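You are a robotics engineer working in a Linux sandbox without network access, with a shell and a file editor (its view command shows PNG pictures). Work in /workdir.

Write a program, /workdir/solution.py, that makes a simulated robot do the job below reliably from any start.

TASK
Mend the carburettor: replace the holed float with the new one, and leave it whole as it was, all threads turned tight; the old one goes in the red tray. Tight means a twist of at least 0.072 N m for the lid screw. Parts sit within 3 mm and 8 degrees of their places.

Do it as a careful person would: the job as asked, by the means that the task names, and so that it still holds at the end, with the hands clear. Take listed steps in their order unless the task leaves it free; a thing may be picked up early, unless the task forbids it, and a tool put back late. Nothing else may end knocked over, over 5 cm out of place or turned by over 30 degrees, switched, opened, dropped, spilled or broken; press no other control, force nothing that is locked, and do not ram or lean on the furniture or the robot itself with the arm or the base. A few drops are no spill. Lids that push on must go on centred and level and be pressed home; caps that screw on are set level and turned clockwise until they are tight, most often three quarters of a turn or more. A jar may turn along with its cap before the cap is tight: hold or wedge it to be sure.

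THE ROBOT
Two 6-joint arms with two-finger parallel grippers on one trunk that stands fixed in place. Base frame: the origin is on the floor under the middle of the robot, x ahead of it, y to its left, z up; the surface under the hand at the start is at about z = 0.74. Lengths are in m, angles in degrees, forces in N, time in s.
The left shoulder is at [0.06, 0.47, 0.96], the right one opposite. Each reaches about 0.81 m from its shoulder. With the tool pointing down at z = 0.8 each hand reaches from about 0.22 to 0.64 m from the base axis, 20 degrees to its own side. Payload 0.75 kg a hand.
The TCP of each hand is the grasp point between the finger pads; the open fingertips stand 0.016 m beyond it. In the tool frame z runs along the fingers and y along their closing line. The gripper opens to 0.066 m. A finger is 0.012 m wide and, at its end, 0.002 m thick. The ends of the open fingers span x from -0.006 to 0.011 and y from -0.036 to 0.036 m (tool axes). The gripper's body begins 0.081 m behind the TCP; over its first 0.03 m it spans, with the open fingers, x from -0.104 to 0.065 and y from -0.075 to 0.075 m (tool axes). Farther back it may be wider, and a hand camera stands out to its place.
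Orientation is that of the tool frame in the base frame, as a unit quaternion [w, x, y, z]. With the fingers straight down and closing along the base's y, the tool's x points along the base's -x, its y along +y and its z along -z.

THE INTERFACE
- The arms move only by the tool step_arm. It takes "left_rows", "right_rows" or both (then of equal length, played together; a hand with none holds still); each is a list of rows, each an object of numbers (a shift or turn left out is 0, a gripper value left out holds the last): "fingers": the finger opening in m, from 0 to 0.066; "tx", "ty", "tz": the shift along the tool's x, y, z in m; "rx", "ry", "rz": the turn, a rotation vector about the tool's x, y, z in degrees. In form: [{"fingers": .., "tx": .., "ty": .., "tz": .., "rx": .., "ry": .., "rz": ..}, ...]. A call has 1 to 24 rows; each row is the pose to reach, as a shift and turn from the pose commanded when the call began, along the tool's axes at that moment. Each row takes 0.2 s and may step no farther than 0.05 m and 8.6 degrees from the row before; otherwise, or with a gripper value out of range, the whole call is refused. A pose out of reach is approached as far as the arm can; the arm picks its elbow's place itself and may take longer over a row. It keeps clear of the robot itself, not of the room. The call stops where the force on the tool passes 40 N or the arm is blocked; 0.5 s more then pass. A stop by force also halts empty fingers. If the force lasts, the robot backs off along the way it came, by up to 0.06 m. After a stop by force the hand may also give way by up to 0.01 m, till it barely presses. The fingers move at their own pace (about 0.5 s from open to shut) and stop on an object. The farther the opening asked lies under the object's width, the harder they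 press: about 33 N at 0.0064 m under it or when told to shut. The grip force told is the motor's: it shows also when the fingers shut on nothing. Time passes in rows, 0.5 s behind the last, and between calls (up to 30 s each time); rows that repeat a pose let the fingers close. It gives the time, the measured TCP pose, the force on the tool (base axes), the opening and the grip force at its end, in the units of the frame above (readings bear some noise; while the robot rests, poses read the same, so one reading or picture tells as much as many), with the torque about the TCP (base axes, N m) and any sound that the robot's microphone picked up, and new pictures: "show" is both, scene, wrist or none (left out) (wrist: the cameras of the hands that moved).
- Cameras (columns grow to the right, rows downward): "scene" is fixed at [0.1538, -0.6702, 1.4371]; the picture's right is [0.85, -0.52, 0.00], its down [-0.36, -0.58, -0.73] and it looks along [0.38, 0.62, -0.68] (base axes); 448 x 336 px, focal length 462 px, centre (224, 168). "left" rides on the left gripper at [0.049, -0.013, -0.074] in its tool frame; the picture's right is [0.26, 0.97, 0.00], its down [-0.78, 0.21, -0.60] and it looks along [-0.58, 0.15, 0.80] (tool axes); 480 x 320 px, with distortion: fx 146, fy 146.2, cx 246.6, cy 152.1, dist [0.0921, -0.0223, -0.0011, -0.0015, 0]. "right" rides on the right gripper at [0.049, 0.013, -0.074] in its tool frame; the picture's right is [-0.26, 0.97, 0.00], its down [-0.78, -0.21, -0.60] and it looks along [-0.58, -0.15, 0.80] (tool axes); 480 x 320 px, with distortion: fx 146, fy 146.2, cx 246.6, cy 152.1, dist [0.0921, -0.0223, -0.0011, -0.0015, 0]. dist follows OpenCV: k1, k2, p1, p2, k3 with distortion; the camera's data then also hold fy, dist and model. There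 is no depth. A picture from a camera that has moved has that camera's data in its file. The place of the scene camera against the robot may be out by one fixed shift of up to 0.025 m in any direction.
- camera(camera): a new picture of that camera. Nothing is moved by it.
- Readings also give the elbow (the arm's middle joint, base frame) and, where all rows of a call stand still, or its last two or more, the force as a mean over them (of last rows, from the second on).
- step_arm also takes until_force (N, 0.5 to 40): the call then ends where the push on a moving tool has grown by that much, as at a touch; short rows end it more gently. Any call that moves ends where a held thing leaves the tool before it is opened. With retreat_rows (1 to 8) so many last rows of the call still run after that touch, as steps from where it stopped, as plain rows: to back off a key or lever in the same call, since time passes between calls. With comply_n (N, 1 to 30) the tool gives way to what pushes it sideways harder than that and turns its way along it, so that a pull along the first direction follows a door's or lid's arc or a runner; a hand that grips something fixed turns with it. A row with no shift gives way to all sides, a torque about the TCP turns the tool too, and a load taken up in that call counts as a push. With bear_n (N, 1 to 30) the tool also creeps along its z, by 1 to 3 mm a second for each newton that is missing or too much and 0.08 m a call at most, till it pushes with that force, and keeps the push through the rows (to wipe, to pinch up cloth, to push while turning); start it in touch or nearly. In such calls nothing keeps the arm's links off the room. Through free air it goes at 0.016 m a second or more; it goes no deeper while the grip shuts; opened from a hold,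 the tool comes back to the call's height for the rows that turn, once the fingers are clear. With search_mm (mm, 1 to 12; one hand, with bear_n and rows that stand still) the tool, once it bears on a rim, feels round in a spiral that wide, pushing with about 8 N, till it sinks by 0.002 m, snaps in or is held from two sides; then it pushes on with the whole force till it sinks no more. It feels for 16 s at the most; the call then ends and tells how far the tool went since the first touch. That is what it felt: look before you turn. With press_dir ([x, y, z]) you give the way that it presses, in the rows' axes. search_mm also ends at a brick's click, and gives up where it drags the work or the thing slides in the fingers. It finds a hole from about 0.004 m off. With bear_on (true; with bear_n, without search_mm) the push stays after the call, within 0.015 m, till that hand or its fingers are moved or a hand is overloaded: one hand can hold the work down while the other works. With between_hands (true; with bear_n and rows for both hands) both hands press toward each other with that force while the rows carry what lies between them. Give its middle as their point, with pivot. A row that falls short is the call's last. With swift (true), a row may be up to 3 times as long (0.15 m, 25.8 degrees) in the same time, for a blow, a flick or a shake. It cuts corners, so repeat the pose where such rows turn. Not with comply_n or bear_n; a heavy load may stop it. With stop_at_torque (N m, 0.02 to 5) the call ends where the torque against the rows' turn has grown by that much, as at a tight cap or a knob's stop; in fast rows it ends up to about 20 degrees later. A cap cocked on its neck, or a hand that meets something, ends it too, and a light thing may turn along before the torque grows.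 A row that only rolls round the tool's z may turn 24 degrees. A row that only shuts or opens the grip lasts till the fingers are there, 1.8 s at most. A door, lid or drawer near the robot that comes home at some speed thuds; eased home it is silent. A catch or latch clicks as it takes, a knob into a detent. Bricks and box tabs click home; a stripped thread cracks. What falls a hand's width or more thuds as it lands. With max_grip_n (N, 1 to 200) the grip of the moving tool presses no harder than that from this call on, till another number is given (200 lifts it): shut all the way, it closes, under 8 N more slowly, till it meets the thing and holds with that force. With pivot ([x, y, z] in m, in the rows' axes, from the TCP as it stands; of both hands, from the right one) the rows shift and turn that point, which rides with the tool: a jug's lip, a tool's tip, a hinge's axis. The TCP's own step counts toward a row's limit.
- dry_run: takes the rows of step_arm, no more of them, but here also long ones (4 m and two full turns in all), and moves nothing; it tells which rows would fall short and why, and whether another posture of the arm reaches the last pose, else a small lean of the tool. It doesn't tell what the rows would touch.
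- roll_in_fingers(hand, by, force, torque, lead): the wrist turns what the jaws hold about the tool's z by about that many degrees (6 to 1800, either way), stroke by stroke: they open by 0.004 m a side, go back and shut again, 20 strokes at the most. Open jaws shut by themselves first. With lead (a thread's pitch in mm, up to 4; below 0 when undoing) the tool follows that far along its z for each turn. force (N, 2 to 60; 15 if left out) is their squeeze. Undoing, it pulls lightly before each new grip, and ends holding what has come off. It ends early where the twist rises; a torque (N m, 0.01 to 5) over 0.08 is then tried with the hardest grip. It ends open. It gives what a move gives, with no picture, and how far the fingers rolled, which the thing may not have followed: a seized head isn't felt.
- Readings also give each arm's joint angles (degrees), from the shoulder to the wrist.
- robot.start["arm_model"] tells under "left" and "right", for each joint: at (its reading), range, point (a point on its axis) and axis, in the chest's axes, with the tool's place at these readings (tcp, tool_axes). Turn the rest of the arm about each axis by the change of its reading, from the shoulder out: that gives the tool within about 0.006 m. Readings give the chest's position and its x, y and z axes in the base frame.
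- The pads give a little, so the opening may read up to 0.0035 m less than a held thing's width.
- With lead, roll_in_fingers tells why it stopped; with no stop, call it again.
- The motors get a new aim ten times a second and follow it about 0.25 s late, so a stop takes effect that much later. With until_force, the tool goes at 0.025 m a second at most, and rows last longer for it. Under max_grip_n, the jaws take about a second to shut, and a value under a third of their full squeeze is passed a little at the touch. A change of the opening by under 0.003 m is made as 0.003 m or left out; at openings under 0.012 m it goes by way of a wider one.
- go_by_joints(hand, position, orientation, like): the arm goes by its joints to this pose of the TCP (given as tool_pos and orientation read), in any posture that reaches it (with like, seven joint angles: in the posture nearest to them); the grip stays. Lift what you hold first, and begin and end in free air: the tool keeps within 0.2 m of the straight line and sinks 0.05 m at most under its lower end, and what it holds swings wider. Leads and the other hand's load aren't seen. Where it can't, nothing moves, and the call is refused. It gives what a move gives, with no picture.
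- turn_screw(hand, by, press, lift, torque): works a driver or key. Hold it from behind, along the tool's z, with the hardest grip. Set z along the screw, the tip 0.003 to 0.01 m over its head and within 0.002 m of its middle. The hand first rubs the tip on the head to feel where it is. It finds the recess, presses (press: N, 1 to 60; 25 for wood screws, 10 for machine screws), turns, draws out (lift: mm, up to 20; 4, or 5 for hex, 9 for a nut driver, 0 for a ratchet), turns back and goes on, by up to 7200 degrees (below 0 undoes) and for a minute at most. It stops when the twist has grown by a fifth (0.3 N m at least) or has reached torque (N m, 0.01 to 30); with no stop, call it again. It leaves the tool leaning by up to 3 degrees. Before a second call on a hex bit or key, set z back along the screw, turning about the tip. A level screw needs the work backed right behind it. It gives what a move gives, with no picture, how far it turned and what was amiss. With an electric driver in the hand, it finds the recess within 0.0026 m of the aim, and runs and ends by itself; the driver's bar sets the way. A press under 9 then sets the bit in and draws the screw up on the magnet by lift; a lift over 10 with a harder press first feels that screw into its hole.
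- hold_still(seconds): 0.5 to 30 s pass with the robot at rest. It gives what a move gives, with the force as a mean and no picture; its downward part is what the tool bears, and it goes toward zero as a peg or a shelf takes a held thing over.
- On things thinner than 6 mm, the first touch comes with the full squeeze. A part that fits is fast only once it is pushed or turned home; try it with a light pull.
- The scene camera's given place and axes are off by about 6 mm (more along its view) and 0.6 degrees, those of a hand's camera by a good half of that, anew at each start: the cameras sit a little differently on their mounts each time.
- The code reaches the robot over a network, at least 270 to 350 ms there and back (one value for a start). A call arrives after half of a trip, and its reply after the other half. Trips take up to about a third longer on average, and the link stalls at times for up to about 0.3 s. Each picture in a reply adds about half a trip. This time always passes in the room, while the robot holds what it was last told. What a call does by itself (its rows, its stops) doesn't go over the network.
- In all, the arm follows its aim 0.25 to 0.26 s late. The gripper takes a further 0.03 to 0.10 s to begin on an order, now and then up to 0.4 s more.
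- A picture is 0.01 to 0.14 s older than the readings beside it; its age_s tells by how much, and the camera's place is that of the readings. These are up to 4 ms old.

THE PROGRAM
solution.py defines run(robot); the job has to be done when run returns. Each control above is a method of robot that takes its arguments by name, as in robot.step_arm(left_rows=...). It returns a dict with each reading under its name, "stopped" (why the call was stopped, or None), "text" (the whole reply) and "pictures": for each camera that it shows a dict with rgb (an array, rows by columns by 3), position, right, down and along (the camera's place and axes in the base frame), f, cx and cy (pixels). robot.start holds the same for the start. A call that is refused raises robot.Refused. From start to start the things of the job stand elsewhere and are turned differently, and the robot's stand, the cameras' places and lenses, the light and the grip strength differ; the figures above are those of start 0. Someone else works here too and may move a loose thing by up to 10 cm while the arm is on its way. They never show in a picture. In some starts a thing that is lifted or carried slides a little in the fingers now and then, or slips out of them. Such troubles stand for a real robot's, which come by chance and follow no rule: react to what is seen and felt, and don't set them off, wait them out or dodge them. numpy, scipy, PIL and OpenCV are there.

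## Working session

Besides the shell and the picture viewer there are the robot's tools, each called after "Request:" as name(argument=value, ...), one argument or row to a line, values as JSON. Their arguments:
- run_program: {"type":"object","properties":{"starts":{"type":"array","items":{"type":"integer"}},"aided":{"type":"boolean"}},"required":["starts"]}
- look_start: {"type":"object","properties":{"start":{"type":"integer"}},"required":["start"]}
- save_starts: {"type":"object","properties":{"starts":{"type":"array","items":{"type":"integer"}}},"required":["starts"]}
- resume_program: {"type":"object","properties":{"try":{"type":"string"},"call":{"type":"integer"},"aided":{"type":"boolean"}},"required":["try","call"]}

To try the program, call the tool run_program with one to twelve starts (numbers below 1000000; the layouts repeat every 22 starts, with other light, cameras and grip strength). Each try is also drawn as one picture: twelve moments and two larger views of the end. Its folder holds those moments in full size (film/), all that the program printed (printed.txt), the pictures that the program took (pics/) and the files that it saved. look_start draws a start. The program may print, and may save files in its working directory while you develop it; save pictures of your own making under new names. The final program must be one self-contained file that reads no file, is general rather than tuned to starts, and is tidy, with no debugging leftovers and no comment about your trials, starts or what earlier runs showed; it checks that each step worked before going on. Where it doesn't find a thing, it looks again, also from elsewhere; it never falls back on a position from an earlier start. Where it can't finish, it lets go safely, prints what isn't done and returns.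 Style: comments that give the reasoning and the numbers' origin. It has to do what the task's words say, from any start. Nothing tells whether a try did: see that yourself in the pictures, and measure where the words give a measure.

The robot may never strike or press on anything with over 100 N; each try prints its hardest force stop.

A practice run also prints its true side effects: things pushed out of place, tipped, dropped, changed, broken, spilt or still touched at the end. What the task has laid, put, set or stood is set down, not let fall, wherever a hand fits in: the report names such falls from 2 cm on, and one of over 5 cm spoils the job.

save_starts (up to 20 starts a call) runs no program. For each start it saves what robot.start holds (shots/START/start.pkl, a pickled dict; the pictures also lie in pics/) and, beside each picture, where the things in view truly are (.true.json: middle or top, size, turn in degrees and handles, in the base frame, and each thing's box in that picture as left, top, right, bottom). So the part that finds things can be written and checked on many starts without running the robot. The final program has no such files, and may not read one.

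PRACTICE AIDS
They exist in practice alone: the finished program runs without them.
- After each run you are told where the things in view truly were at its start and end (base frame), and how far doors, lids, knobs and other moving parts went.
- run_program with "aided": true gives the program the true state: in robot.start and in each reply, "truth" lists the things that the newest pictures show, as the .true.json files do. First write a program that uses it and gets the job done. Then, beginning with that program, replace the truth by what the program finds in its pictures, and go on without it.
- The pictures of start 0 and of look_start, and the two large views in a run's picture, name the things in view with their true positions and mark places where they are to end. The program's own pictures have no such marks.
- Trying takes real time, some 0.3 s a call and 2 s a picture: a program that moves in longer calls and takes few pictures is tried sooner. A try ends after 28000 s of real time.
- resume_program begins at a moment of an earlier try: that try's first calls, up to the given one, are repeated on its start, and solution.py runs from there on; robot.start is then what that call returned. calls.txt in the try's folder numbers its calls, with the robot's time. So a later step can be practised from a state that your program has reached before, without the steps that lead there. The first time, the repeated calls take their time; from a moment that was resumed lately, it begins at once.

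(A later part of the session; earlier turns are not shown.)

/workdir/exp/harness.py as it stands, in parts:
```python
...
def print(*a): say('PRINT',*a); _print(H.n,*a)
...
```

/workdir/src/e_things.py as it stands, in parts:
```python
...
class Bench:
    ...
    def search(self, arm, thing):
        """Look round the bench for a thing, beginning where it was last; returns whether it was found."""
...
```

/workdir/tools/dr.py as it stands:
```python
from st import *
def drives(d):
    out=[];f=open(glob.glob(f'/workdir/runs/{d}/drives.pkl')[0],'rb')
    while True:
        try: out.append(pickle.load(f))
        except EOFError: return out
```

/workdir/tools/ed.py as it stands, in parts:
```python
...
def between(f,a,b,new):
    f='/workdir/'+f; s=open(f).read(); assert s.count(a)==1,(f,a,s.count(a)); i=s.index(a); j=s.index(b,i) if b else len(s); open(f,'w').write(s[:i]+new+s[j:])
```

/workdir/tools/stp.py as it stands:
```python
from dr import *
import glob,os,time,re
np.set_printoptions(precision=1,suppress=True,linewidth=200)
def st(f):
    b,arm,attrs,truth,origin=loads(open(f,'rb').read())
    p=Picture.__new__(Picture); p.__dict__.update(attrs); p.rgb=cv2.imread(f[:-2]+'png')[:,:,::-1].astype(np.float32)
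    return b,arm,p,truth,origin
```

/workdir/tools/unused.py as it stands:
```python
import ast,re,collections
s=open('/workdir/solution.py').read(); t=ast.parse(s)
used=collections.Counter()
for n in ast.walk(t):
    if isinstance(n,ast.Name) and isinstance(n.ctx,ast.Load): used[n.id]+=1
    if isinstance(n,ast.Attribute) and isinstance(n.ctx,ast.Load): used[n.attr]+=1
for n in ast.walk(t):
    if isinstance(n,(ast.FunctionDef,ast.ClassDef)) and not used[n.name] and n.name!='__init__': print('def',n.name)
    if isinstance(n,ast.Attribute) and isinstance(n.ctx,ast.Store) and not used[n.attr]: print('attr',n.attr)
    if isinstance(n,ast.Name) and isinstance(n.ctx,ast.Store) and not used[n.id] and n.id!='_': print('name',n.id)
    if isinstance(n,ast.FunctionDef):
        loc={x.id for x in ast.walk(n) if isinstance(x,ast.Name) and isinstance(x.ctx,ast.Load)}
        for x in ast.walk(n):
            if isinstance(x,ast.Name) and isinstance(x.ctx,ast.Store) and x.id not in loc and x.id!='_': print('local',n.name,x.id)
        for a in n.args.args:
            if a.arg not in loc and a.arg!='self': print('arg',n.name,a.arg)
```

Request:
run_program(
  starts=[135,114,129,89,115,102,127,111,96,137,101,100],
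  aided=true,
)

```text
start 135: the program ran to its end; ended at 1949 s after 741 calls; force stops 0; side effects: none; picture: runs/100_start135/film.png
truly, at the start (base frame, m): new float middle [0.51, 0.106, 0.766], turned 136.0 degrees; float chamber lid middle [0.433, -0.04, 0.821], turned -90.0 degrees; red tray top [0.378, 0.084, 0.744], turned -126.0 degrees; red tray middle [0.378, 0.084, 0.751], turned 54.0 degrees; cross screwdriver middle [0.326, -0.198, 0.755], turned 76.0 degrees; screw block middle [0.455, -0.192, 0.746], turned -90.0 degrees; finned head middle [0.348, -0.4, 0.755], turned -90.0 degrees; carburettor leaflet middle [0.684, -0.105, 0.873], turned -89.0 degrees; new barrel middle [0.506, -0.415, 0.778], turned -90.0 degrees
truly, at the end (base frame, m): new float middle [0.433, -0.041, 0.795], turned 121.0 degrees; float chamber lid middle [0.433, -0.04, 0.821], turned -90.0 degrees; lid screw middle [0.433, -0.009, 0.806], turned -3.0 degrees; lid screw middle [0.433, -0.071, 0.806], turned 106.0 degrees; holed float middle [0.379, 0.082, 0.77], turned -78.0 degrees; red tray top [0.378, 0.084, 0.744], turned -126.0 degrees; finned head middle [0.348, -0.4, 0.755], turned -90.0 degrees; head nut middle [0.276, -0.51, 0.754], turned -90.0 degrees; brass washer middle [0.328, -0.51, 0.757], turned -90.0 degrees; head nut middle [0.276, -0.557, 0.754], turned -90.0 degrees; cross screwdriver middle [0.326, -0.198, 0.755], turned 76.0 degrees; brass washer middle [0.328, -0.557, 0.757], turned -90.0 degrees; head nut middle [0.276, -0.604, 0.754], turned -90.0 degrees; brass washer middle [0.328, -0.604, 0.757], turned -90.0 degrees; new barrel middle [0.506, -0.415, 0.778], turned -90.0 degrees; small parts board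 middle [0.303, -0.635, 0.751], turned -90.0 degrees
318 Trying again: the lid will not go in.
737 DONE

start 114: the program ran to its end; ended at 1796 s after 679 calls; force stops 0; side effects: none; picture: runs/100_start114/film.png
truly, at the start (base frame, m): new float middle [0.483, -0.065, 0.766], turned -107.0 degrees; float chamber lid middle [0.483, -0.19, 0.821], turned -90.0 degrees; red tray top [0.344, -0.039, 0.744], turned 70.0 degrees; red tray middle [0.344, -0.039, 0.751], turned -110.0 degrees; cross screwdriver middle [0.358, -0.304, 0.755], turned 51.0 degrees; screw block middle [0.547, -0.358, 0.746], turned -103.0 degrees; finned head middle [0.398, -0.55, 0.755], turned -90.0 degrees; new barrel middle [0.556, -0.565, 0.778], turned -90.0 degrees; carburettor leaflet middle [0.72, -0.249, 0.873], turned -94.0 degrees; brass washer middle [0.378, -0.66, 0.757], turned -90.0 degrees; head nut middle [0.326, -0.66, 0.754], turned -90.0 degrees; new piston middle [0.483, -0.675, 0.762], turned -90.0 degrees
truly, at the end (base frame, m): new float middle [0.484, -0.19, 0.795], turned -117.0 degrees; float chamber lid middle [0.483, -0.19, 0.821], turned -90.0 degrees; holed float middle [0.348, -0.034, 0.77], turned -67.0 degrees; red tray top [0.344, -0.039, 0.744], turned 70.0 degrees; cross screwdriver middle [0.358, -0.304, 0.755], turned 51.0 degrees; finned head middle [0.398, -0.55, 0.755], turned -90.0 degrees; head nut middle [0.326, -0.66, 0.754], turned -90.0 degrees; screw block middle [0.547, -0.359, 0.746], turned -102.0 degrees; brass washer middle [0.378, -0.66, 0.757], turned -90.0 degrees; head nut middle [0.326, -0.707, 0.754], turned -90.0 degrees; new barrel middle [0.556, -0.565, 0.778], turned -90.0 degrees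; brass washer middle [0.378, -0.707, 0.757], turned -90.0 degrees; red tray middle [0.344, -0.039, 0.751], turned -110.0 degrees
675 DONE

start 129: the program ran to its end; ended at 2061 s after 768 calls; force stops 1, the hardest at 40 N; side effects: none; picture: runs/100_start129/film.png
truly, at the start (base frame, m): new float middle [0.476, 0.184, 0.766], turned -13.0 degrees; float chamber lid middle [0.433, 0.01, 0.821], turned -90.0 degrees; red tray top [0.36, 0.15, 0.744], turned 68.0 degrees; cross screwdriver middle [0.343, -0.144, 0.755], turned 34.0 degrees; red tray middle [0.36, 0.15, 0.751], turned -112.0 degrees; screw block middle [0.492, -0.152, 0.746], turned -118.0 degrees; finned head middle [0.348, -0.35, 0.755], turned -90.0 degrees
truly, at the end (base frame, m): float chamber lid middle [0.433, 0.01, 0.821], turned -91.0 degrees; lid screw middle [0.433, 0.041, 0.806], turned -27.0 degrees; lid screw middle [0.433, -0.021, 0.806], turned 45.0 degrees; holed float middle [0.361, 0.146, 0.77], turned -88.0 degrees; red tray top [0.36, 0.15, 0.744], turned 68.0 degrees; head nut middle [0.276, -0.46, 0.754], turned -90.0 degrees; finned head middle [0.348, -0.35, 0.755], turned -90.0 degrees; brass washer middle [0.328, -0.46, 0.757], turned -90.0 degrees; head nut middle [0.276, -0.507, 0.754], turned -90.0 degrees; brass washer middle [0.328, -0.507, 0.757], turned -90.0 degrees; head nut middle [0.276, -0.554, 0.754], turned -90.0 degrees; brass washer middle [0.328, -0.554, 0.757], turned -90.0 degrees; new piston middle [0.433, -0.475, 0.762], turned -90.0 degrees; head nut middle [0.276, -0.601, 0.754], turned -90.0 degrees; small parts board middle [0.303, -0.585, 0.751], turned -90.0 degrees; brass washer middle [0.328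, -0.601, 0.757], turned -90.0 degrees
438 !! None stopped in row 1 (right hand): the force on the tool passed its limit at 40 N (the readings are from after the stop); the commanded pose is now the measured one
545 !! None stopped in row 6 (right hand): the held thing left the tool; the commanded pose is now the measured one
545 Trying again: the right arm met something on its way.
763 DONE

start 89: the program ran to its end; ended at 2198 s after 805 calls; force stops 0; side effects: none; picture: runs/100_start89/film.png
truly, at the start (base frame, m): new float middle [0.557, 0.128, 0.766], turned -132.0 degrees; float chamber lid middle [0.483, -0.09, 0.821], turned -90.0 degrees; red tray top [0.468, 0.036, 0.744], turned 7.0 degrees; new spark plug middle [0.377, -0.807, 0.783], turned -90.0 degrees; piston pin middle [0.326, -0.77, 0.756], turned 23.0 degrees; head nut middle [0.326, -0.701, 0.754], turned -90.0 degrees; needle bearing middle [0.378, -0.749, 0.759], turned 90.0 degrees; brass washer middle [0.378, -0.701, 0.757], turned -90.0 degrees; head nut middle [0.326, -0.654, 0.754], turned -90.0 degrees; brass washer middle [0.378, -0.654, 0.757], turned -90.0 degrees; small parts board middle [0.353, -0.685, 0.751], turned -90.0 degrees; head nut middle [0.326, -0.607, 0.754], turned -90.0 degrees; brass washer middle [0.378, -0.607, 0.757], turned -90.0 degrees; head nut middle [0.326, -0.56, 0.754], turned -90.0 degrees; brass washer middle [0.378, -0.56, 0.757], turned -90.0 degrees; green base gasket middle [0.473, -0.87, 0.753], turned -90.0 degrees
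truly, at the end (base frame, m): new float middle [0.483, -0.09, 0.795], turned -173.0 degrees; float chamber lid middle [0.483, -0.09, 0.821], turned -90.0 degrees; holed float middle [0.469, 0.038, 0.77], turned -81.0 degrees; red tray top [0.468, 0.036, 0.744], turned 7.0 degrees; finned head middle [0.398, -0.45, 0.755], turned -90.0 degrees; cross screwdriver middle [0.407, -0.251, 0.755], turned 80.0 degrees; head nut middle [0.326, -0.56, 0.754], turned -90.0 degrees; head nut middle [0.326, -0.607, 0.754], turned -90.0 degrees; brass washer middle [0.378, -0.607, 0.757], turned -90.0 degrees; screw block middle [0.484, -0.252, 0.746], turned -82.0 degrees; head nut middle [0.326, -0.654, 0.754], turned -90.0 degrees; new piston middle [0.483, -0.575, 0.762], turned -90.0 degrees; brass washer middle [0.378, -0.654, 0.757], turned -90.0 degrees; new barrel middle [0.556, -0.465, 0.778], turned -90.0 degrees; head nut middle [0.326, -0.701, 0.754], turned -90.0 degrees; small parts board middle [0.353, -0.685, 0.751], turned -90.0 degrees
801 DONE

start 115: the program ran to its end; ended at 2186 s after 775 calls; force stops 0; side effects: none; picture: runs/100_start115/film.png
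truly, at the start (base frame, m): new float middle [0.546, -0.057, 0.766], turned -163.0 degrees; float chamber lid middle [0.533, -0.19, 0.821], turned -90.0 degrees; red tray top [0.409, -0.036, 0.744], turned 84.0 degrees; cross screwdriver middle [0.428, -0.334, 0.755], turned 59.0 degrees; red tray middle [0.409, -0.036, 0.751], turned -96.0 degrees; screw block middle [0.572, -0.328, 0.746], turned -108.0 degrees; finned head middle [0.448, -0.55, 0.755], turned -90.0 degrees; new barrel middle [0.606, -0.565, 0.778], turned -90.0 degrees; carburettor leaflet middle [0.78, -0.244, 0.873], turned -109.0 degrees
truly, at the end (base frame, m): new float middle [0.534, -0.19, 0.795], turned -173.0 degrees; float chamber lid middle [0.533, -0.19, 0.821], turned -91.0 degrees; holed float middle [0.411, -0.031, 0.77], turned -69.0 degrees; red tray top [0.409, -0.036, 0.744], turned 84.0 degrees; cross screwdriver middle [0.428, -0.334, 0.755], turned 59.0 degrees; head nut middle [0.376, -0.66, 0.754], turned -90.0 degrees; screw block middle [0.572, -0.327, 0.746], turned -107.0 degrees; head nut middle [0.376, -0.707, 0.754], turned -90.0 degrees
771 DONE

start 102: the program ran to its end; ended at 2398 s after 807 calls; force stops 0; side effects: none; picture: runs/100_start102/film.png
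truly, at the start (base frame, m): new float middle [0.429, 0.112, 0.766], turned -40.0 degrees; float chamber lid middle [0.433, -0.09, 0.821], turned -90.0 degrees; lid screw middle [0.433, -0.121, 0.806], turned -90.0 degrees; red tray top [0.296, 0.039, 0.744], turned 89.0 degrees; red tray middle [0.296, 0.039, 0.751], turned -91.0 degrees; cross screwdriver middle [0.343, -0.249, 0.755], turned 83.0 degrees; screw block middle [0.445, -0.28, 0.746], turned -72.0 degrees; carburettor leaflet middle [0.644, -0.131, 0.873], turned -94.0 degrees; finned head middle [0.348, -0.45, 0.755], turned -90.0 degrees
truly, at the end (base frame, m): new float middle [0.434, -0.089, 0.795], turned -88.0 degrees; float chamber lid middle [0.433, -0.09, 0.821], turned -90.0 degrees; holed float middle [0.296, 0.043, 0.77], turned -70.0 degrees; red tray top [0.296, 0.039, 0.744], turned 89.0 degrees; finned head middle [0.348, -0.45, 0.755], turned -90.0 degrees; cross screwdriver middle [0.343, -0.249, 0.755], turned 83.0 degrees; head nut middle [0.276, -0.56, 0.754], turned -90.0 degrees; brass washer middle [0.328, -0.56, 0.757], turned -90.0 degrees; head nut middle [0.276, -0.607, 0.754], turned -90.0 degrees; screw block middle [0.445, -0.279, 0.746], turned -71.0 degrees; brass washer middle [0.328, -0.607, 0.757], turned -90.0 degrees; new barrel middle [0.506, -0.465, 0.778], turned -90.0 degrees; new piston middle [0.433, -0.575, 0.762], turned -90.0 degrees; head nut middle [0.276, -0.654, 0.754], turned -90.0 degrees; brass washer middle [0.328, -0.654, 0.757], turned -90.0 degrees; small parts board middle [0.303, -0.685, 0.751], turned -90.0 degrees
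803 DONE

start 127: the program ran to its end; ended at 2769 s after 950 calls; force stops 0; side effects: none; picture: runs/100_start127/film.png
truly, at the start (base frame, m): new float middle [0.53, 0.008, 0.766], turned 40.0 degrees; float chamber lid middle [0.483, -0.14, 0.821], turned -90.0 degrees; red tray top [0.365, -0.055, 0.744], turned -109.0 degrees; red tray middle [0.365, -0.055, 0.751], turned 71.0 degrees; cross screwdriver middle [0.35, -0.277, 0.755], turned 64.0 degrees; screw block middle [0.487, -0.254, 0.746], turned -111.0 degrees; finned head middle [0.398, -0.5, 0.755], turned -90.0 degrees; new barrel middle [0.556, -0.515, 0.778], turned -90.0 degrees; brass washer middle [0.378, -0.61, 0.757], turned -90.0 degrees
truly, at the end (base frame, m): new float middle [0.484, -0.14, 0.795], turned -7.0 degrees; float chamber lid middle [0.483, -0.14, 0.821], turned -92.0 degrees; holed float middle [0.367, -0.055, 0.77], turned -77.0 degrees; red tray top [0.365, -0.055, 0.744], turned -109.0 degrees; cross screwdriver middle [0.35, -0.277, 0.755], turned 64.0 degrees; finned head middle [0.398, -0.5, 0.755], turned -90.0 degrees; head nut middle [0.326, -0.61, 0.754], turned -90.0 degrees; brass washer middle [0.378, -0.61, 0.757], turned -90.0 degrees; screw block middle [0.488, -0.254, 0.746], turned -111.0 degrees; head nut middle [0.326, -0.657, 0.754], turned -90.0 degrees; brass washer middle [0.378, -0.657, 0.757], turned -90.0 degrees; new barrel middle [0.556, -0.515, 0.778], turned -90.0 degrees; new piston middle [0.483, -0.625, 0.762], turned -90.0 degrees; head nut middle [0.326, -0.704, 0.754], turned -90.0 degrees; brass washer middle [0.378, -0.704, 0.757], turned -90.0 degrees; red tray middle [0.365, -0.055, 0.751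], turned 71.0 degrees
946 DONE

start 111: the program ran to its end; ended at 2813 s after 966 calls; force stops 0; side effects: none; picture: runs/100_start111/film.png
truly, at the start (base frame, m): new float middle [0.557, 0.128, 0.766], turned -132.0 degrees; float chamber lid middle [0.483, -0.09, 0.821], turned -90.0 degrees; red tray top [0.468, 0.036, 0.744], turned 7.0 degrees; cross screwdriver middle [0.407, -0.251, 0.755], turned 80.0 degrees; screw block middle [0.483, -0.251, 0.746], turned -81.0 degrees; red tray middle [0.468, 0.036, 0.751], turned -173.0 degrees; finned head middle [0.398, -0.45, 0.755], turned -90.0 degrees
truly, at the end (base frame, m): new float middle [0.483, -0.089, 0.795], turned -173.0 degrees; float chamber lid middle [0.483, -0.09, 0.821], turned -90.0 degrees; holed float middle [0.47, 0.037, 0.77], turned -81.0 degrees; red tray top [0.468, 0.036, 0.744], turned 7.0 degrees; finned head middle [0.398, -0.45, 0.755], turned -90.0 degrees; cross screwdriver middle [0.407, -0.251, 0.755], turned 80.0 degrees; head nut middle [0.326, -0.56, 0.754], turned -90.0 degrees; head nut middle [0.326, -0.607, 0.754], turned -90.0 degrees; brass washer middle [0.378, -0.607, 0.757], turned -90.0 degrees; screw block middle [0.483, -0.252, 0.746], turned -81.0 degrees; head nut middle [0.326, -0.654, 0.754], turned -90.0 degrees; brass washer middle [0.378, -0.654, 0.757], turned -90.0 degrees; new barrel middle [0.556, -0.465, 0.778], turned -90.0 degrees; head nut middle [0.326, -0.701, 0.754], turned -90.0 degrees; small parts board middle [0.353, -0.685, 0.751], turned -90.0 degrees; brass washer middle [0.378, -0.701, 0.757], turned -90.0 degrees
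227 !! None stopped in row 7 (right hand): the held thing left the tool; the commanded pose is now the measured one
408 Trying again: the left screw slipped out of the fingers.
962 DONE

start 96: the program ran to its end; ended at 2840 s after 916 calls; force stops 0; side effects: none; picture: runs/100_start96/film.png
truly, at the start (base frame, m): new float middle [0.493, 0.046, 0.766], turned 97.0 degrees; float chamber lid middle [0.483, -0.09, 0.821], turned -90.0 degrees; red tray top [0.359, 0.021, 0.744], turned -118.0 degrees; red tray middle [0.359, 0.021, 0.751], turned 62.0 degrees; cross screwdriver middle [0.339, -0.184, 0.755], turned 60.0 degrees; screw block middle [0.492, -0.29, 0.746], turned -101.0 degrees
truly, at the end (base frame, m): new float middle [0.483, -0.09, 0.795], turned 89.0 degrees; float chamber lid middle [0.483, -0.09, 0.821], turned -91.0 degrees; holed float middle [0.36, 0.022, 0.77], turned -73.0 degrees; red tray top [0.359, 0.021, 0.744], turned -118.0 degrees; finned head middle [0.398, -0.45, 0.755], turned -90.0 degrees; head nut middle [0.326, -0.56, 0.754], turned -90.0 degrees; cross screwdriver middle [0.339, -0.184, 0.755], turned 60.0 degrees; head nut middle [0.326, -0.607, 0.754], turned -90.0 degrees; brass washer middle [0.378, -0.607, 0.757], turned -90.0 degrees; screw block middle [0.49, -0.291, 0.746], turned -100.0 degrees; head nut middle [0.326, -0.654, 0.754], turned -90.0 degrees; brass washer middle [0.378, -0.654, 0.757], turned -90.0 degrees; new barrel middle [0.556, -0.465, 0.778], turned -90.0 degrees; head nut middle [0.326, -0.701, 0.754], turned -90.0 degrees; small parts board middle [0.353, -0.685, 0.751], turned -90.0 degrees; brass washer middle [0.378, -0.701, 0.757], turned -90.0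 degrees
912 DONE

start 137: the program ran to its end; ended at 1854 s after 696 calls; force stops 0; side effects: none; picture: runs/100_start137/film.png
truly, at the start (base frame, m): new float middle [0.546, -0.057, 0.766], turned -163.0 degrees; float chamber lid middle [0.533, -0.19, 0.821], turned -90.0 degrees; red tray top [0.409, -0.036, 0.744], turned 84.0 degrees; red tray middle [0.409, -0.036, 0.751], turned -96.0 degrees; cross screwdriver middle [0.428, -0.334, 0.755], turned 59.0 degrees; screw block middle [0.572, -0.328, 0.746], turned -108.0 degrees; finned head middle [0.448, -0.55, 0.755], turned -90.0 degrees; new barrel middle [0.606, -0.565, 0.778], turned -90.0 degrees; carburettor leaflet middle [0.78, -0.244, 0.873], turned -109.0 degrees; brass washer middle [0.428, -0.66, 0.757], turned -90.0 degrees; head nut middle [0.376, -0.66, 0.754], turned -90.0 degrees
truly, at the end (base frame, m): new float middle [0.534, -0.189, 0.795], turned -172.0 degrees; float chamber lid middle [0.533, -0.19, 0.821], turned -92.0 degrees; holed float middle [0.412, -0.032, 0.77], turned -69.0 degrees; red tray top [0.409, -0.036, 0.744], turned 84.0 degrees; cross screwdriver middle [0.428, -0.334, 0.755], turned 59.0 degrees; finned head middle [0.448, -0.55, 0.755], turned -90.0 degrees; head nut middle [0.376, -0.66, 0.754], turned -90.0 degrees; screw block middle [0.573, -0.328, 0.746], turned -109.0 degrees; head nut middle [0.376, -0.707, 0.754], turned -90.0 degrees
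692 DONE

start 101: the program ran to its end; ended at 2252 s after 794 calls; force stops 0; side effects: none; picture: runs/100_start101/film.png
truly, at the start (base frame, m): new float middle [0.371, -0.114, 0.766], turned 22.0 degrees; float chamber lid middle [0.483, -0.14, 0.821], turned -90.0 degrees; red tray top [0.476, 0.03, 0.744], turned 91.0 degrees; cross screwdriver middle [0.357, -0.294, 0.755], turned 60.0 degrees; screw block middle [0.504, -0.308, 0.746], turned -92.0 degrees; red tray middle [0.476, 0.03, 0.751], turned -89.0 degrees; finned head middle [0.398, -0.5, 0.755], turned -90.0 degrees; new barrel middle [0.556, -0.515, 0.778], turned -90.0 degrees; brass washer middle [0.378, -0.61, 0.757], turned -90.0 degrees; head nut middle [0.326, -0.61, 0.754], turned -90.0 degrees; new piston middle [0.483, -0.625, 0.762], turned -90.0 degrees; carburettor leaflet middle [0.706, -0.132, 0.873], turned -85.0 degrees; brass washer middle [0.378, -0.657, 0.757], turned -90.0 degrees; head nut middle [0.326, -0.657, 0.754], turned -90.0 degrees
truly, at the end (base frame, m): new float middle [0.484, -0.14, 0.795], turned 11.0 degrees; float chamber lid middle [0.483, -0.14, 0.821], turned -91.0 degrees; holed float middle [0.479, 0.034, 0.77], turned -78.0 degrees; red tray top [0.476, 0.03, 0.744], turned 91.0 degrees; cross screwdriver middle [0.357, -0.294, 0.755], turned 60.0 degrees; finned head middle [0.398, -0.5, 0.755], turned -90.0 degrees; head nut middle [0.326, -0.61, 0.754], turned -90.0 degrees; brass washer middle [0.378, -0.61, 0.757], turned -90.0 degrees; screw block middle [0.506, -0.306, 0.746], turned -89.0 degrees; head nut middle [0.326, -0.657, 0.754], turned -90.0 degrees; brass washer middle [0.378, -0.657, 0.757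], turned -90.0 degrees; new barrel middle [0.556, -0.515, 0.778], turned -90.0 degrees; head nut middle [0.326, -0.704, 0.754], turned -90.0 degrees; brass washer middle [0.378, -0.704, 0.757], turned -90.0 degrees; small parts board middle [0.353, -0.735, 0.751], turned -90.0 degrees; head nut middle [0.326, -0.751, 0.754], turned -90.0 degrees
313 !! None stopped in row 6 (right hand): the held thing left the tool; the commanded pose is now the measured one
313 Trying again: the left screw slipped out of the fingers.
790 DONE

start 100: the program ran to its end; ended at 2228 s after 781 calls; force stops 0; side effects: none; picture: runs/100_start100/film.png
truly, at the start (base frame, m): new float middle [0.529, 0.043, 0.766], turned 55.0 degrees; float chamber lid middle [0.433, -0.09, 0.821], turned -90.0 degrees; lid screw middle [0.433, -0.121, 0.806], turned -90.0 degrees; red tray top [0.383, 0.063, 0.744], turned 168.0 degrees; red tray middle [0.383, 0.063, 0.751], turned -12.0 degrees; cross screwdriver middle [0.321, -0.212, 0.755], turned 67.0 degrees; screw block middle [0.521, -0.232, 0.746], turned -67.0 degrees; finned head middle [0.348, -0.45, 0.755], turned -90.0 degrees; new barrel middle [0.506, -0.465, 0.778], turned -90.0 degrees; carburettor leaflet middle [0.694, -0.087, 0.873], turned -87.0 degrees; brass washer middle [0.328, -0.56, 0.757], turned -90.0 degrees; head nut middle [0.276, -0.56, 0.754], turned -90.0 degrees; new piston middle [0.433, -0.575, 0.762], turned -90.0 degrees
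truly, at the end (base frame, m): new float middle [0.434, -0.089, 0.795], turned 20.0 degrees; float chamber lid middle [0.433, -0.09, 0.821], turned -90.0 degrees; lid screw middle [0.433, -0.059, 0.806], turned -71.0 degrees; holed float middle [0.395, 0.081, 0.77], turned -72.0 degrees; red tray top [0.383, 0.063, 0.744], turned 168.0 degrees; finned head middle [0.348, -0.45, 0.755], turned -90.0 degrees; cross screwdriver middle [0.321, -0.212, 0.755], turned 67.0 degrees; head nut middle [0.276, -0.56, 0.754], turned -90.0 degrees; brass washer middle [0.328, -0.56, 0.757], turned -90.0 degrees; head nut middle [0.276, -0.607, 0.754], turned -90.0 degrees; brass washer middle [0.328, -0.607, 0.757], turned -90.0 degrees; new barrel middle [0.506, -0.465, 0.778], turned -90.0 degrees; new piston middle [0.433, -0.575, 0.762], turned -90.0 degrees; head nut middle [0.276, -0.654, 0.754], turned -90.0 degrees; brass washer middle [0.328, -0.654, 0.757], turned -90.0 degrees; screw block middle [0.522, -0.232, 0.746], turned -66.0 degrees
351 !! None stopped in row 7 (right hand): the held thing left the tool; the commanded pose is now the measured one
351 Trying again: the left screw slipped out of the fingers.
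777 DONE
```

```bash
cd /workdir; cat > tools/t29.py <<'E'
from stp import *
import sys
W=lambda a:(a+180)%360-180
rows=[]
for f in sorted(glob.glob('runs/100*/log.txt')):
    s=open(f).read(); run=f.split('/')[1]; D=drives(run)
    for kp,kt,name in ((8,9,'R'),(7,10,'L')):
        p=re.search(rf'===== {kp} .*?(?======|DONE|$)',s,re.S); t=re.search(rf'(\d+) +\d+  ===== {kt} .*?(?======|DONE|$)',s,re.S)
        h=float(re.findall(r'hold .*true y(\S+)',p[0])[-1])
        w=re.findall(r'(\d+) +\d+ +wound (\S+).*true y(\S+)',t[0])[-1]
        m=re.findall(r'(\d+) +\d+ +MORE \S+ screw (\d+) (\S+)',t[0])
        n0,n1,n2=int(t[1]),int(w[0]),int(m[-1][0])
        S=[d for d in D if n0<d['n']<=n2 and d['fingers']==0 and abs(d['opening']-.0077)<.0012 and not d['stop']]
        free=[d['tq'][2] for d in S[:16]]; slow=[d['tq'][2] for d in S if d['n']>n1]
        a=[W(h-float(x[2])) for x in m]; a0=W(h-float(w[2]))
        rows.append((round((a[-1]-a0)/len(slow),2),run,name,w[1],'free %.3f'%np.mean(free),'excess %.3f first20 %.3f'%(np.mean(slow)-np.mean(free),np.mean(slow[:20])-np.mean(free)),'sd %.3f'%np.std(slow),len(slow),a0,a))
for r in sorted(rows): print(*r)
E
./py tools/t29.py; awk '$1>=535 && $1<=552' runs/100_start129/log.txt;  awk '$1>=262 && $1<=350' runs/100_start135/log.txt | cut -c1-170
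```

```text
0.07 100_start111 L 20.7 free 0.077 excess 0.028 first20 0.025 sd 0.023 83 -7.0 [-2.0, -2.0, -1.0, -1.0]
0.09 100_start127 R 19.7 free 0.101 excess 0.002 first20 -0.009 sd 0.027 86 -5.0 [1.0, 1.0, 2.0, 3.0]
0.11 100_start111 R 20.9 free 0.108 excess 0.009 first20 0.012 sd 0.027 82 -11.0 [-4.0, -3.0, -3.0, -2.0]
0.13 100_start127 L 20.3 free 0.113 excess 0.023 first20 0.023 sd 0.022 84 -4.0 [5.0, 6.0, 6.0, 7.0]
0.14 100_start96 R 21.5 free 0.101 excess 0.005 first20 0.005 sd 0.022 80 0.0 [10.0, 10.0, 11.0, 11.0]
0.3 100_start137 R 33.3 free 0.096 excess 0.014 first20 0.007 sd 0.027 40 -9.0 [-4.0, 0.0, 2.0, 3.0]
0.3 100_start96 L 20.7 free 0.088 excess 0.021 first20 0.017 sd 0.026 83 2.0 [20.0, 23.0, 25.0, 27.0]
0.31 100_start101 L 25.9 free 0.097 excess 0.023 first20 0.038 sd 0.030 64 1.0 [16.0, 18.0, 20.0, 21.0]
0.37 100_start100 L 28.8 free 0.092 excess 0.020 first20 0.035 sd 0.029 54 2.0 [14.0, 17.0, 20.0, 22.0]
0.44 100_start137 L 32.7 free 0.087 excess 0.047 first20 0.052 sd 0.031 41 3.0 [9.0, 13.0, 17.0, 21.0]
0.48 100_start115 L 27.2 free 0.108 excess 0.020 first20 0.037 sd 0.027 60 3.0 [24.0, 27.0, 30.0, 32.0]
0.5 100_start101 R 25.9 free 0.076 excess 0.043 first20 0.037 sd 0.026 64 -39.0 [-28.0, -20.0, -12.0, -7.0]
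0.52 100_start102 L 27.6 free 0.099 excess 0.038 first20 0.045 sd 0.023 58 9.0 [29.0, 33.0, 36.0, 39.0]
0.58 100_start89 L 30.0 free 0.125 excess 0.009 first20 0.005 sd 0.024 50 8.0 [24.0, 29.0, 32.0, 37.0]
0.6 100_start129 L 32.1 free 0.107 excess 0.047 first20 0.043 sd 0.030 43 9.0 [21.0, 27.0, 31.0, 35.0]
0.69 100_start100 R 28.7 free 0.087 excess 0.031 first20 0.029 sd 0.026 55 -3.0 [12.0, 22.0, 27.0, 35.0]
0.69 100_start115 R 26.7 free 0.127 excess 0.012 first20 0.013 sd 0.027 62 -2.0 [10.0, 24.0, 34.0, 41.0]
0.7 100_start114 L 32.9 free 0.137 excess 0.028 first20 0.027 sd 0.022 40 10.0 [22.0, 29.0, 34.0, 38.0]
0.8 100_start135 L 33.0 free 0.096 excess 0.024 first20 0.019 sd 0.024 40 10.0 [22.0, 31.0, 37.0, 42.0]
1.09 100_start102 R 27.8 free 0.124 excess 0.014 first20 0.025 sd 0.024 58 -7.0 [29.0, 38.0, 49.0, 56.0]
1.09 100_start129 R 32.0 free 0.096 excess 0.036 first20 0.039 sd 0.036 43 -1.0 [9.0, 29.0, 40.0, 46.0]
1.27 100_start89 R 30.3 free 0.098 excess 0.056 first20 0.052 sd 0.027 49 -1.0 [27.0, 39.0, 48.0, 61.0]
1.38 100_start114 R 32.8 free 0.129 excess 0.042 first20 0.041 sd 0.031 40 25.0 [43.0, 57.0, 71.0, 80.0]
1.6 100_start135 R 32.8 free 0.076 excess 0.052 first20 0.048 sd 0.027 40 1.0 [25.0, 41.0, 51.0, 65.0]
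 535   1309  sw False 88 [-0.8 -2.6  2.5] 1.1 0.0141
 544   1342  MORE right screw 30 43.0
 544   1342     sw open 89 ok 73 xy [1.8 2.9] z [2.  2.4 2.6 2.6] tilt [0.9 1.9]
 544   1342     sw shut 73 ok 64 xy [0.9 2.6] z [2.1 2.3 2.5 3.3] tilt [0.8 1.6]
 544   1342  ===== 10 tighten the left screw
 544   1342  > park right
 545   1345   !! None stopped in row 6 (right hand): the held thing left the tool; the commanded pose is now the measured one
 545   1345  PRINT Trying again: the right arm met something on its way.
 545   1345  > free_hand
 547   1349  > park right
 551   1360  look l [ -1.1  26.8 124.8] yaw -90 lean 6.4 116/129 True corr [ 0.2 -0.1  0. ] 0.2
 262    575   look l [ 75.7 145.6  76.3] yaw -40 lean 24.6 85/93 True corr [-0.8 -0.7 -0.2] 0.2
 262    575   spot True new float est [ 77.7 146.2  26. ] y44 t0 ERR [0.7 0.2 0. ] true y136 t0
 265    582   grip 0.0104 32.8 [ 77.7 146.7  49.5] yaw -39 lean 20.0 [ 2.9 -0.   9. ]
 266    585  > fit_in left  0.034 -54.198821075025506
 270    592   look l [ -2.2   2.8 145.3] yaw -55 lean 26.3 128/139 True corr [-0.  -0.2 -0.6] 0.1
 270    592   hold True [ 2.5 -0.   9.3] new float est [  0.7   0.6 121.9] y29 t7 ERR [-0.3  0.6 -0.1] true y120 t7
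 272    595   look l [ -2.2   1.4 126.1] yaw -55 lean 22.8 158/175 True corr [ 0.3 -0.9  0.5] 0.1
 272    595   hold True [ 2.5 -0.1  9.6] new float est [ -0.7  -0.1 102.3] y29 t3 ERR [ 0.3 -0.1 -1.7] true y121 t3
 273    598   down to z 58.0 off [-0.8  1.3  0.5] fz -0.3 elbow 49
 273    598   lowered -1.5
 274    602   down to z 28.0 off [-1.4  0.1  0.4] fz 1.9 elbow 51
 274    602   lowered -1.6
 274    602   > release left
 280    612  look l [ -4.9  26.9 153.8] yaw -54 lean 12.5 148/165 True corr [ 0.1 -0.2  0.2] 0.1
 280    612  ===== 6 put the lid back on
 280    612  > pick right lid 0
 280    612   > park left
 285    626   look r [-120.3   12.7  107. ] yaw 90 lean 6.8 175/194 True corr [-0.4 -0.1 -0. ] 0.1
 285    626   spot True lid est [-117.5   12.9   20.9] y1 t0 ERR [-0.5  0.9 -0.1] true y-90 t0
 287    630   look r [-118.3   12.6   60.4] yaw 91 lean 5.3 138/152 True corr [ 0.1 -0.2 -0.3] 0.1
 287    630   spot True lid est [-117.5   12.8   20.8] y1 t0 ERR [-0.5  0.8 -0.2] true y-90 t0
 290    636   grip 0.0224 33.4 [-117.4   13.8   32.5] yaw 91 lean 0.3 [ 0.9 -0.  11.7]
 291    640  > fit_in right  0.004 
 295    647   look r [ -2.4  -0.1 127.9] yaw 90 lean 6.2 140/143 True corr [ 0.1  0.1 -0.2] 0.1
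 295    647   hold False [ 0.9 -0.  11.7] lid est [ -1.3  -0.5 116.2] y-0 t6 ERR [-0.3 -0.5  5.2] true y-90 t6
 297    650   look r [ -1.1   1.3 108.4] yaw 90 lean 3.1 141/144 True corr [0.1 0.2 0.1] 0.1
 297    650   hold False [ 0.9 -0.  11.7] lid est [-0.5  0.6 96.7] y-0 t3 ERR [-0.5 -0.4  4.7] true y-90 t3
 298    654   down to z 58.0 off [0.2 0.4 6.8] fz 4.9 elbow 50
 298    654   lowered 4.8
 301    657   look r [ -4.6  -0.1 126.8] yaw 90 lean 6.2 142/144 True corr [ 0.1  0.4 -0. ] 0.1
 301    657   hold False [ 0.9 -0.  11.7] lid est [ -3.5  -0.4 115.1] y-0 t6 ERR [-0.5 -0.4  5.1] true y-90 t6
 303    660   look r [ -0.2  -0.  110.1] yaw 91 lean 3.0 135/140 True corr [ 0.1 -0.2  0. ] 0.1
 303    660   hold True [-0.4  0.1 12.7] lid est [ 0.3  0.5 97.5] y-2 t6 ERR [-0.7  1.5  3.5] true y-90 t3
 304    664   down to z 58.0 off [0.2 1.6 6.2] fz 2.9 elbow 59
 304    664   lowered 4.2
 307    668   look r [ -3.3  -2.8 127.9] yaw 92 lean 10.3 155/159 True corr [-0.1  0.6  0. ] 0.1
 307    668   hold False [-0.4  0.1 12.7] lid est [ -2.3  -0.5 115.5] y-0 t6 ERR [-0.3  1.5  4.5] true y-89 t6
 309    671   look r [ -0.2  -2.6 111.8] yaw 93 lean 8.2 153/158 True corr [0.1 0.  0.1] 0.1
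 309    671   hold False [-0.4  0.1 12.7] lid est [ 0.2 -0.5 99.3] y0 t3 ERR [0.2 1.5 4.3] true y-88 t3
 310    675   down to z 58.0 off [0.6 1.7 6.2] fz 4.4 elbow 59
 310    675   lowered 4.2
 313    678   look r [ -5.   -2.3 128.4] yaw 92 lean 10.5 159/161 True corr [-0.2 -0.5 -0.2] 0.2
 313    678   hold False [-0.4  0.1 12.7] lid est [ -4.  -0. 116.] y-0 t6 ERR [-1.  1.  4.] true y-88 t6
 315    682   look r [ -0.5  -2.8 111. ] yaw 93 lean 8.2 152/159 True corr [0.2 0.7 0. ] 0.1
 315    682   hold False [-0.4  0.1 12.7] lid est [-0.  -0.7 98.5] y0 t3 ERR [-0.   1.3  4.5] true y-88 t3
 316    685   down to z 58.0 off [0.2 1.2 6.1] fz 4.2 elbow 60
 316    685   lowered 4.1
 318    689  PRINT Trying again: the lid will not go in.
 318    689  > free_hand
 319    691   > set_aside right
 319    691    free [-120.   10.    4.]
 323    697    look r [-118.8    8.6  148.2] yaw 90 lean 6.4 181/201 True corr [-0.2  0.1  0.2] 0.1
 323    697    free [-120.    5.    4.]
 323    697    > set_down right  90.0
 325    702     look r [-120.5    2.3   50.2] yaw 90 lean 8.1 121/146 True corr [-0.1 -0.1 -0.4] 0.2
 326    705     down to z -2.0 off [3.5 3.7 6.3] fz 8.3 elbow 85
 326    705     lowered 4.3
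 327    706     > release right
 329    711  > pick right lid 0
 331    713   look r [-116.3   11.3  108.6] yaw 88 lean 7.1 158/174 True corr [-0.1 -0.   0.2] 0.2
 331    713   spot True lid est [-115.8    8.5   20.9] y0 t0 ERR [ 0.2  0.5 -0.1] true y-90 t0
 333    716   look r [-115.    10.1   58.5] yaw 90 lean 5.0 141/152 True corr [-0.  -0.2 -0.4] 0.1
 333    716   spot True lid est [-115.6    8.5   20.8] y0 t0 ERR [ 0.4  0.5 -0.2] true y-90 t0
 336    723   grip 0.0224 32.8 [-116.    10.9   32. ] yaw 90 lean 0.3 [ 2.5 -0.  11.2]
 337    726  > fit_in right  0.004 
 341    733   look r [ -3.1   2.1 127.4] yaw 90 lean 6.7 150/155 True corr [ 0.3  0.1 -0.1] 0.0
 341    733   hold True [ 2.6 -0.  12. ] lid est [ -1.8   0.2 115.4] y-1 t7 ERR [ 0.2  0.2 -0.6] true y-91 t6
 343    736   look r [ -1.9   1.4 109.7] yaw 91 lean 3.3 136/141 True corr [-0.1  0.2 -0. ] 0.1
 343    736   hold True [ 2.7 -0.  11.8] lid est [-1.3 -0.9 97.9] y0 t3 ERR [-0.3  0.1 -1.1] true y-90 t3
 344    740   down to z 58.0 off [ 0.  -0.1  1.4] fz -0.5 elbow 49
 344    740   lowered -0.6
 344    740   > release right
 350    750  lid check True -0.3 ] true y-90 t0 
 350    750  ===== 7 put the left screw back
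 350    750  > fetch right left screw
```

```bash
cd /workdir && awk '$1>=218 && $1<=240' runs/100_start111/log.txt | cut -c1-170; grep -n -A32 "===== 4" runs/100_start100/log.txt | cut -c1-170
```

```text
 227    532  !! None stopped in row 7 (right hand): the held thing left the tool; the commanded pose is now the measured one
 227    532  down to z 80.3 off [1.5 1.4 3.5] fz 0.1 elbow 33
 227    532  tug 20 False [ 0.6  0.9 12.5] [1.7 1.2 0.1]
 229    536  down to z 69.3 off [0.4 0.5 2. ] fz 9.2 elbow 35
 229    536  lowered 0.0
 229    536  draw False 0.0139 [-0.1 34.4 85.4] yaw 109 lean 1.1
 229    536  > wind right left screw 1 2
 236    554  down to z 80.1 off [ 0.3 -0.3 -1.2] fz -1.3 elbow 35
 236    554  tug 20 False [-0.6 -0.7  7.8] [ 7.8  5.9 -1.3]
 237    556  draw True 0.008 [ -2.5  30.8 100.7] yaw 129 lean 0.6
 237    556  > plant right left screw  
113: 218    524  ===== 4 put the holed float in the red tray
114- 218    524  > pick right holed float 10
115- 222    532   look r [ -1.   -0.7 154.8] yaw 46 lean 16.8 168/172 True corr [-0.  -0.  -0.2] 0.1
116- 224    535   look r [ -0.4   0.3 110.3] yaw 46 lean 15.4 178/187 True corr [-0.   0.1 -0.1] 0.1
117- 227    541   grip 0.0105 29.0 [-0.7  0.  78.1] yaw 46 lean 9.5 [ 0.9 -0.   8.1]
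118- 228    545  > put_in_tray right
119- 232    551   look r [-52.  157.8 139.8] yaw 59 lean 9.8 83/92 True corr [0.1 0.  0.3] 0.2
120- 232    551   spot True red tray est [-49.9 154.1  10.8] y-12 t0 ERR [ 0.1  1.1 -0.2] true y-12 t0
121- 232    551   > set_down right  59.72581545880125
122- 234    555    look r [-51.5 153.4  67.7] yaw 60 lean 12.2 70/97 True corr [-0.2  0.2  0.1] 0.1
123- 235    558    down to z 1.8 off [1.1 2.9 4.3] fz 3.3 elbow 37
124- 236    560    down to z -0.2 off [3.  4.1 6.2] fz 2.7 elbow 35
125- 236    560    lowered 2.2
126- 237    562    > release right
127- 240    566   look r [-45.1 161.6  80.2] yaw 59 lean 10.3 48/74 True corr [-0.2  0.1 -0.1] 0.1
128- 240    566   spot True holed float est [-37.5 172.2  30.1] y64 t0 ERR [0.5 1.2 0.1] true y-72 t0
129- 240    566  ===== 5 put the new float in the chamber
130- 240    566  > move_aside new float 
131- 240    566   free [-145.   40.    0.]
132- 240    566   > pick left new float 
133- 240    566    > park right
134- 243    576    > calibrate left
135- 250    586     mount [ 5.6  1.5 -2.8] 0.89
136- 251    586     carb True left [436.1 -90.7 741.6] [ 0.1  0.2  0.  -0.5 -0.9 -1.8]
137- 253    591     look l [ -8.4  39.3 171.4] yaw -105 lean 20.9 118/155 True corr [-0.5 -0.8  0.2] 0.4
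138- 256    596     look l [  5.1  42.4 151.6] yaw -55 lean 20.9 139/161 True corr [ 0.9 -0.3  0.5] 0.2
139- 259    602     look l [ -7.4  60.5 188.1] yaw -15 lean 17.8 129/148 True corr [ 0.3  0.4 -0. ] 0.1
140- 262    607    look l [ 95.3 131.3 126. ] yaw -43 lean 18.9 84/99 True corr [ 0.2 -0.3 -0.4] 0.2
141- 262    607    spot True new float est [ 97.  132.3  26. ] y35 t0 ERR [ 1.  -0.7  0. ] true y55 t0
142- 264    610    look l [ 96.9 131.8  78.7] yaw -43 lean 17.0 87/104 True corr [-0.1 -0.   0.3] 0.2
143- 264    610    spot True new float est [ 96.6 131.8  26.1] y37 t0 ERR [ 0.6 -1.2  0.1] true y55 t0
144- 267    617    grip 0.0105 29.5 [ 96.9 132.5  49.2] yaw -43 lean 11.7 [ 1.6 -0.   9. ]
145- 268    620   > set_aside left 
```

```bash
cd /workdir && python - <<'E'
import sys; sys.path.insert(0,'/workdir/tools')
from ed import *
between('src/f_job.py',"            # The wrist cannot feel 0.072","        while screw.owed:","""            # The wrist's own friction hides 0.072 N m, so the twist goes by the angle past the seat, at some
            # 0.003 N m a degree. The pads slip at up to 0.085 N m under a grip of 33 N, and sooner under a weaker
            # one. Each slow stroke then still takes the screw along, by 0.1 to 2 degrees; the thread bears 80.
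            screw.owed = int(np.clip(25 + 3.5 * (33 - arm.grip), 25, 70))
""")
E
python tools/mk.py final && python tools/unused.py; awk 'length>120' solution.py | head; grep -n -i "harness\|truth\|open(\|pickle\|imwrite" solution.py; cp -r src src_101; sed -n 1,30p solution.py
```

```text
def run
"""Mend the carburettor: screws out, lid off, holed float into the red tray, new float in, lid on, screws tight.

The parts need the fingers within a millimetre, while the arms' readings are off by a centimetre
or so. Each hand camera is therefore first located by its own fingers, and from then on every
picture corrects the arm's pose by the outline of the carburettor, which is bolted down.

The screws are turned by their heads, between the fingertips, which also carry them and stand
them back in their holes. Lengths are in metres unless they are marked as mm, angles in degrees.
"""

import copy
import itertools

import cv2
import numpy as np
from scipy.spatial import ConvexHull
from scipy.spatial.transform import Rotation

MM = 0.001


# ------------------------------------------------------------------ geometry

def pose(rot=np.eye(3), at=(0.0, 0.0, 0.0)):
    T = np.eye(4)
    T[:3, :3], T[:3, 3] = rot, at
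    return T


def shift(x=0.0, y=0.0, z=0.0):
```

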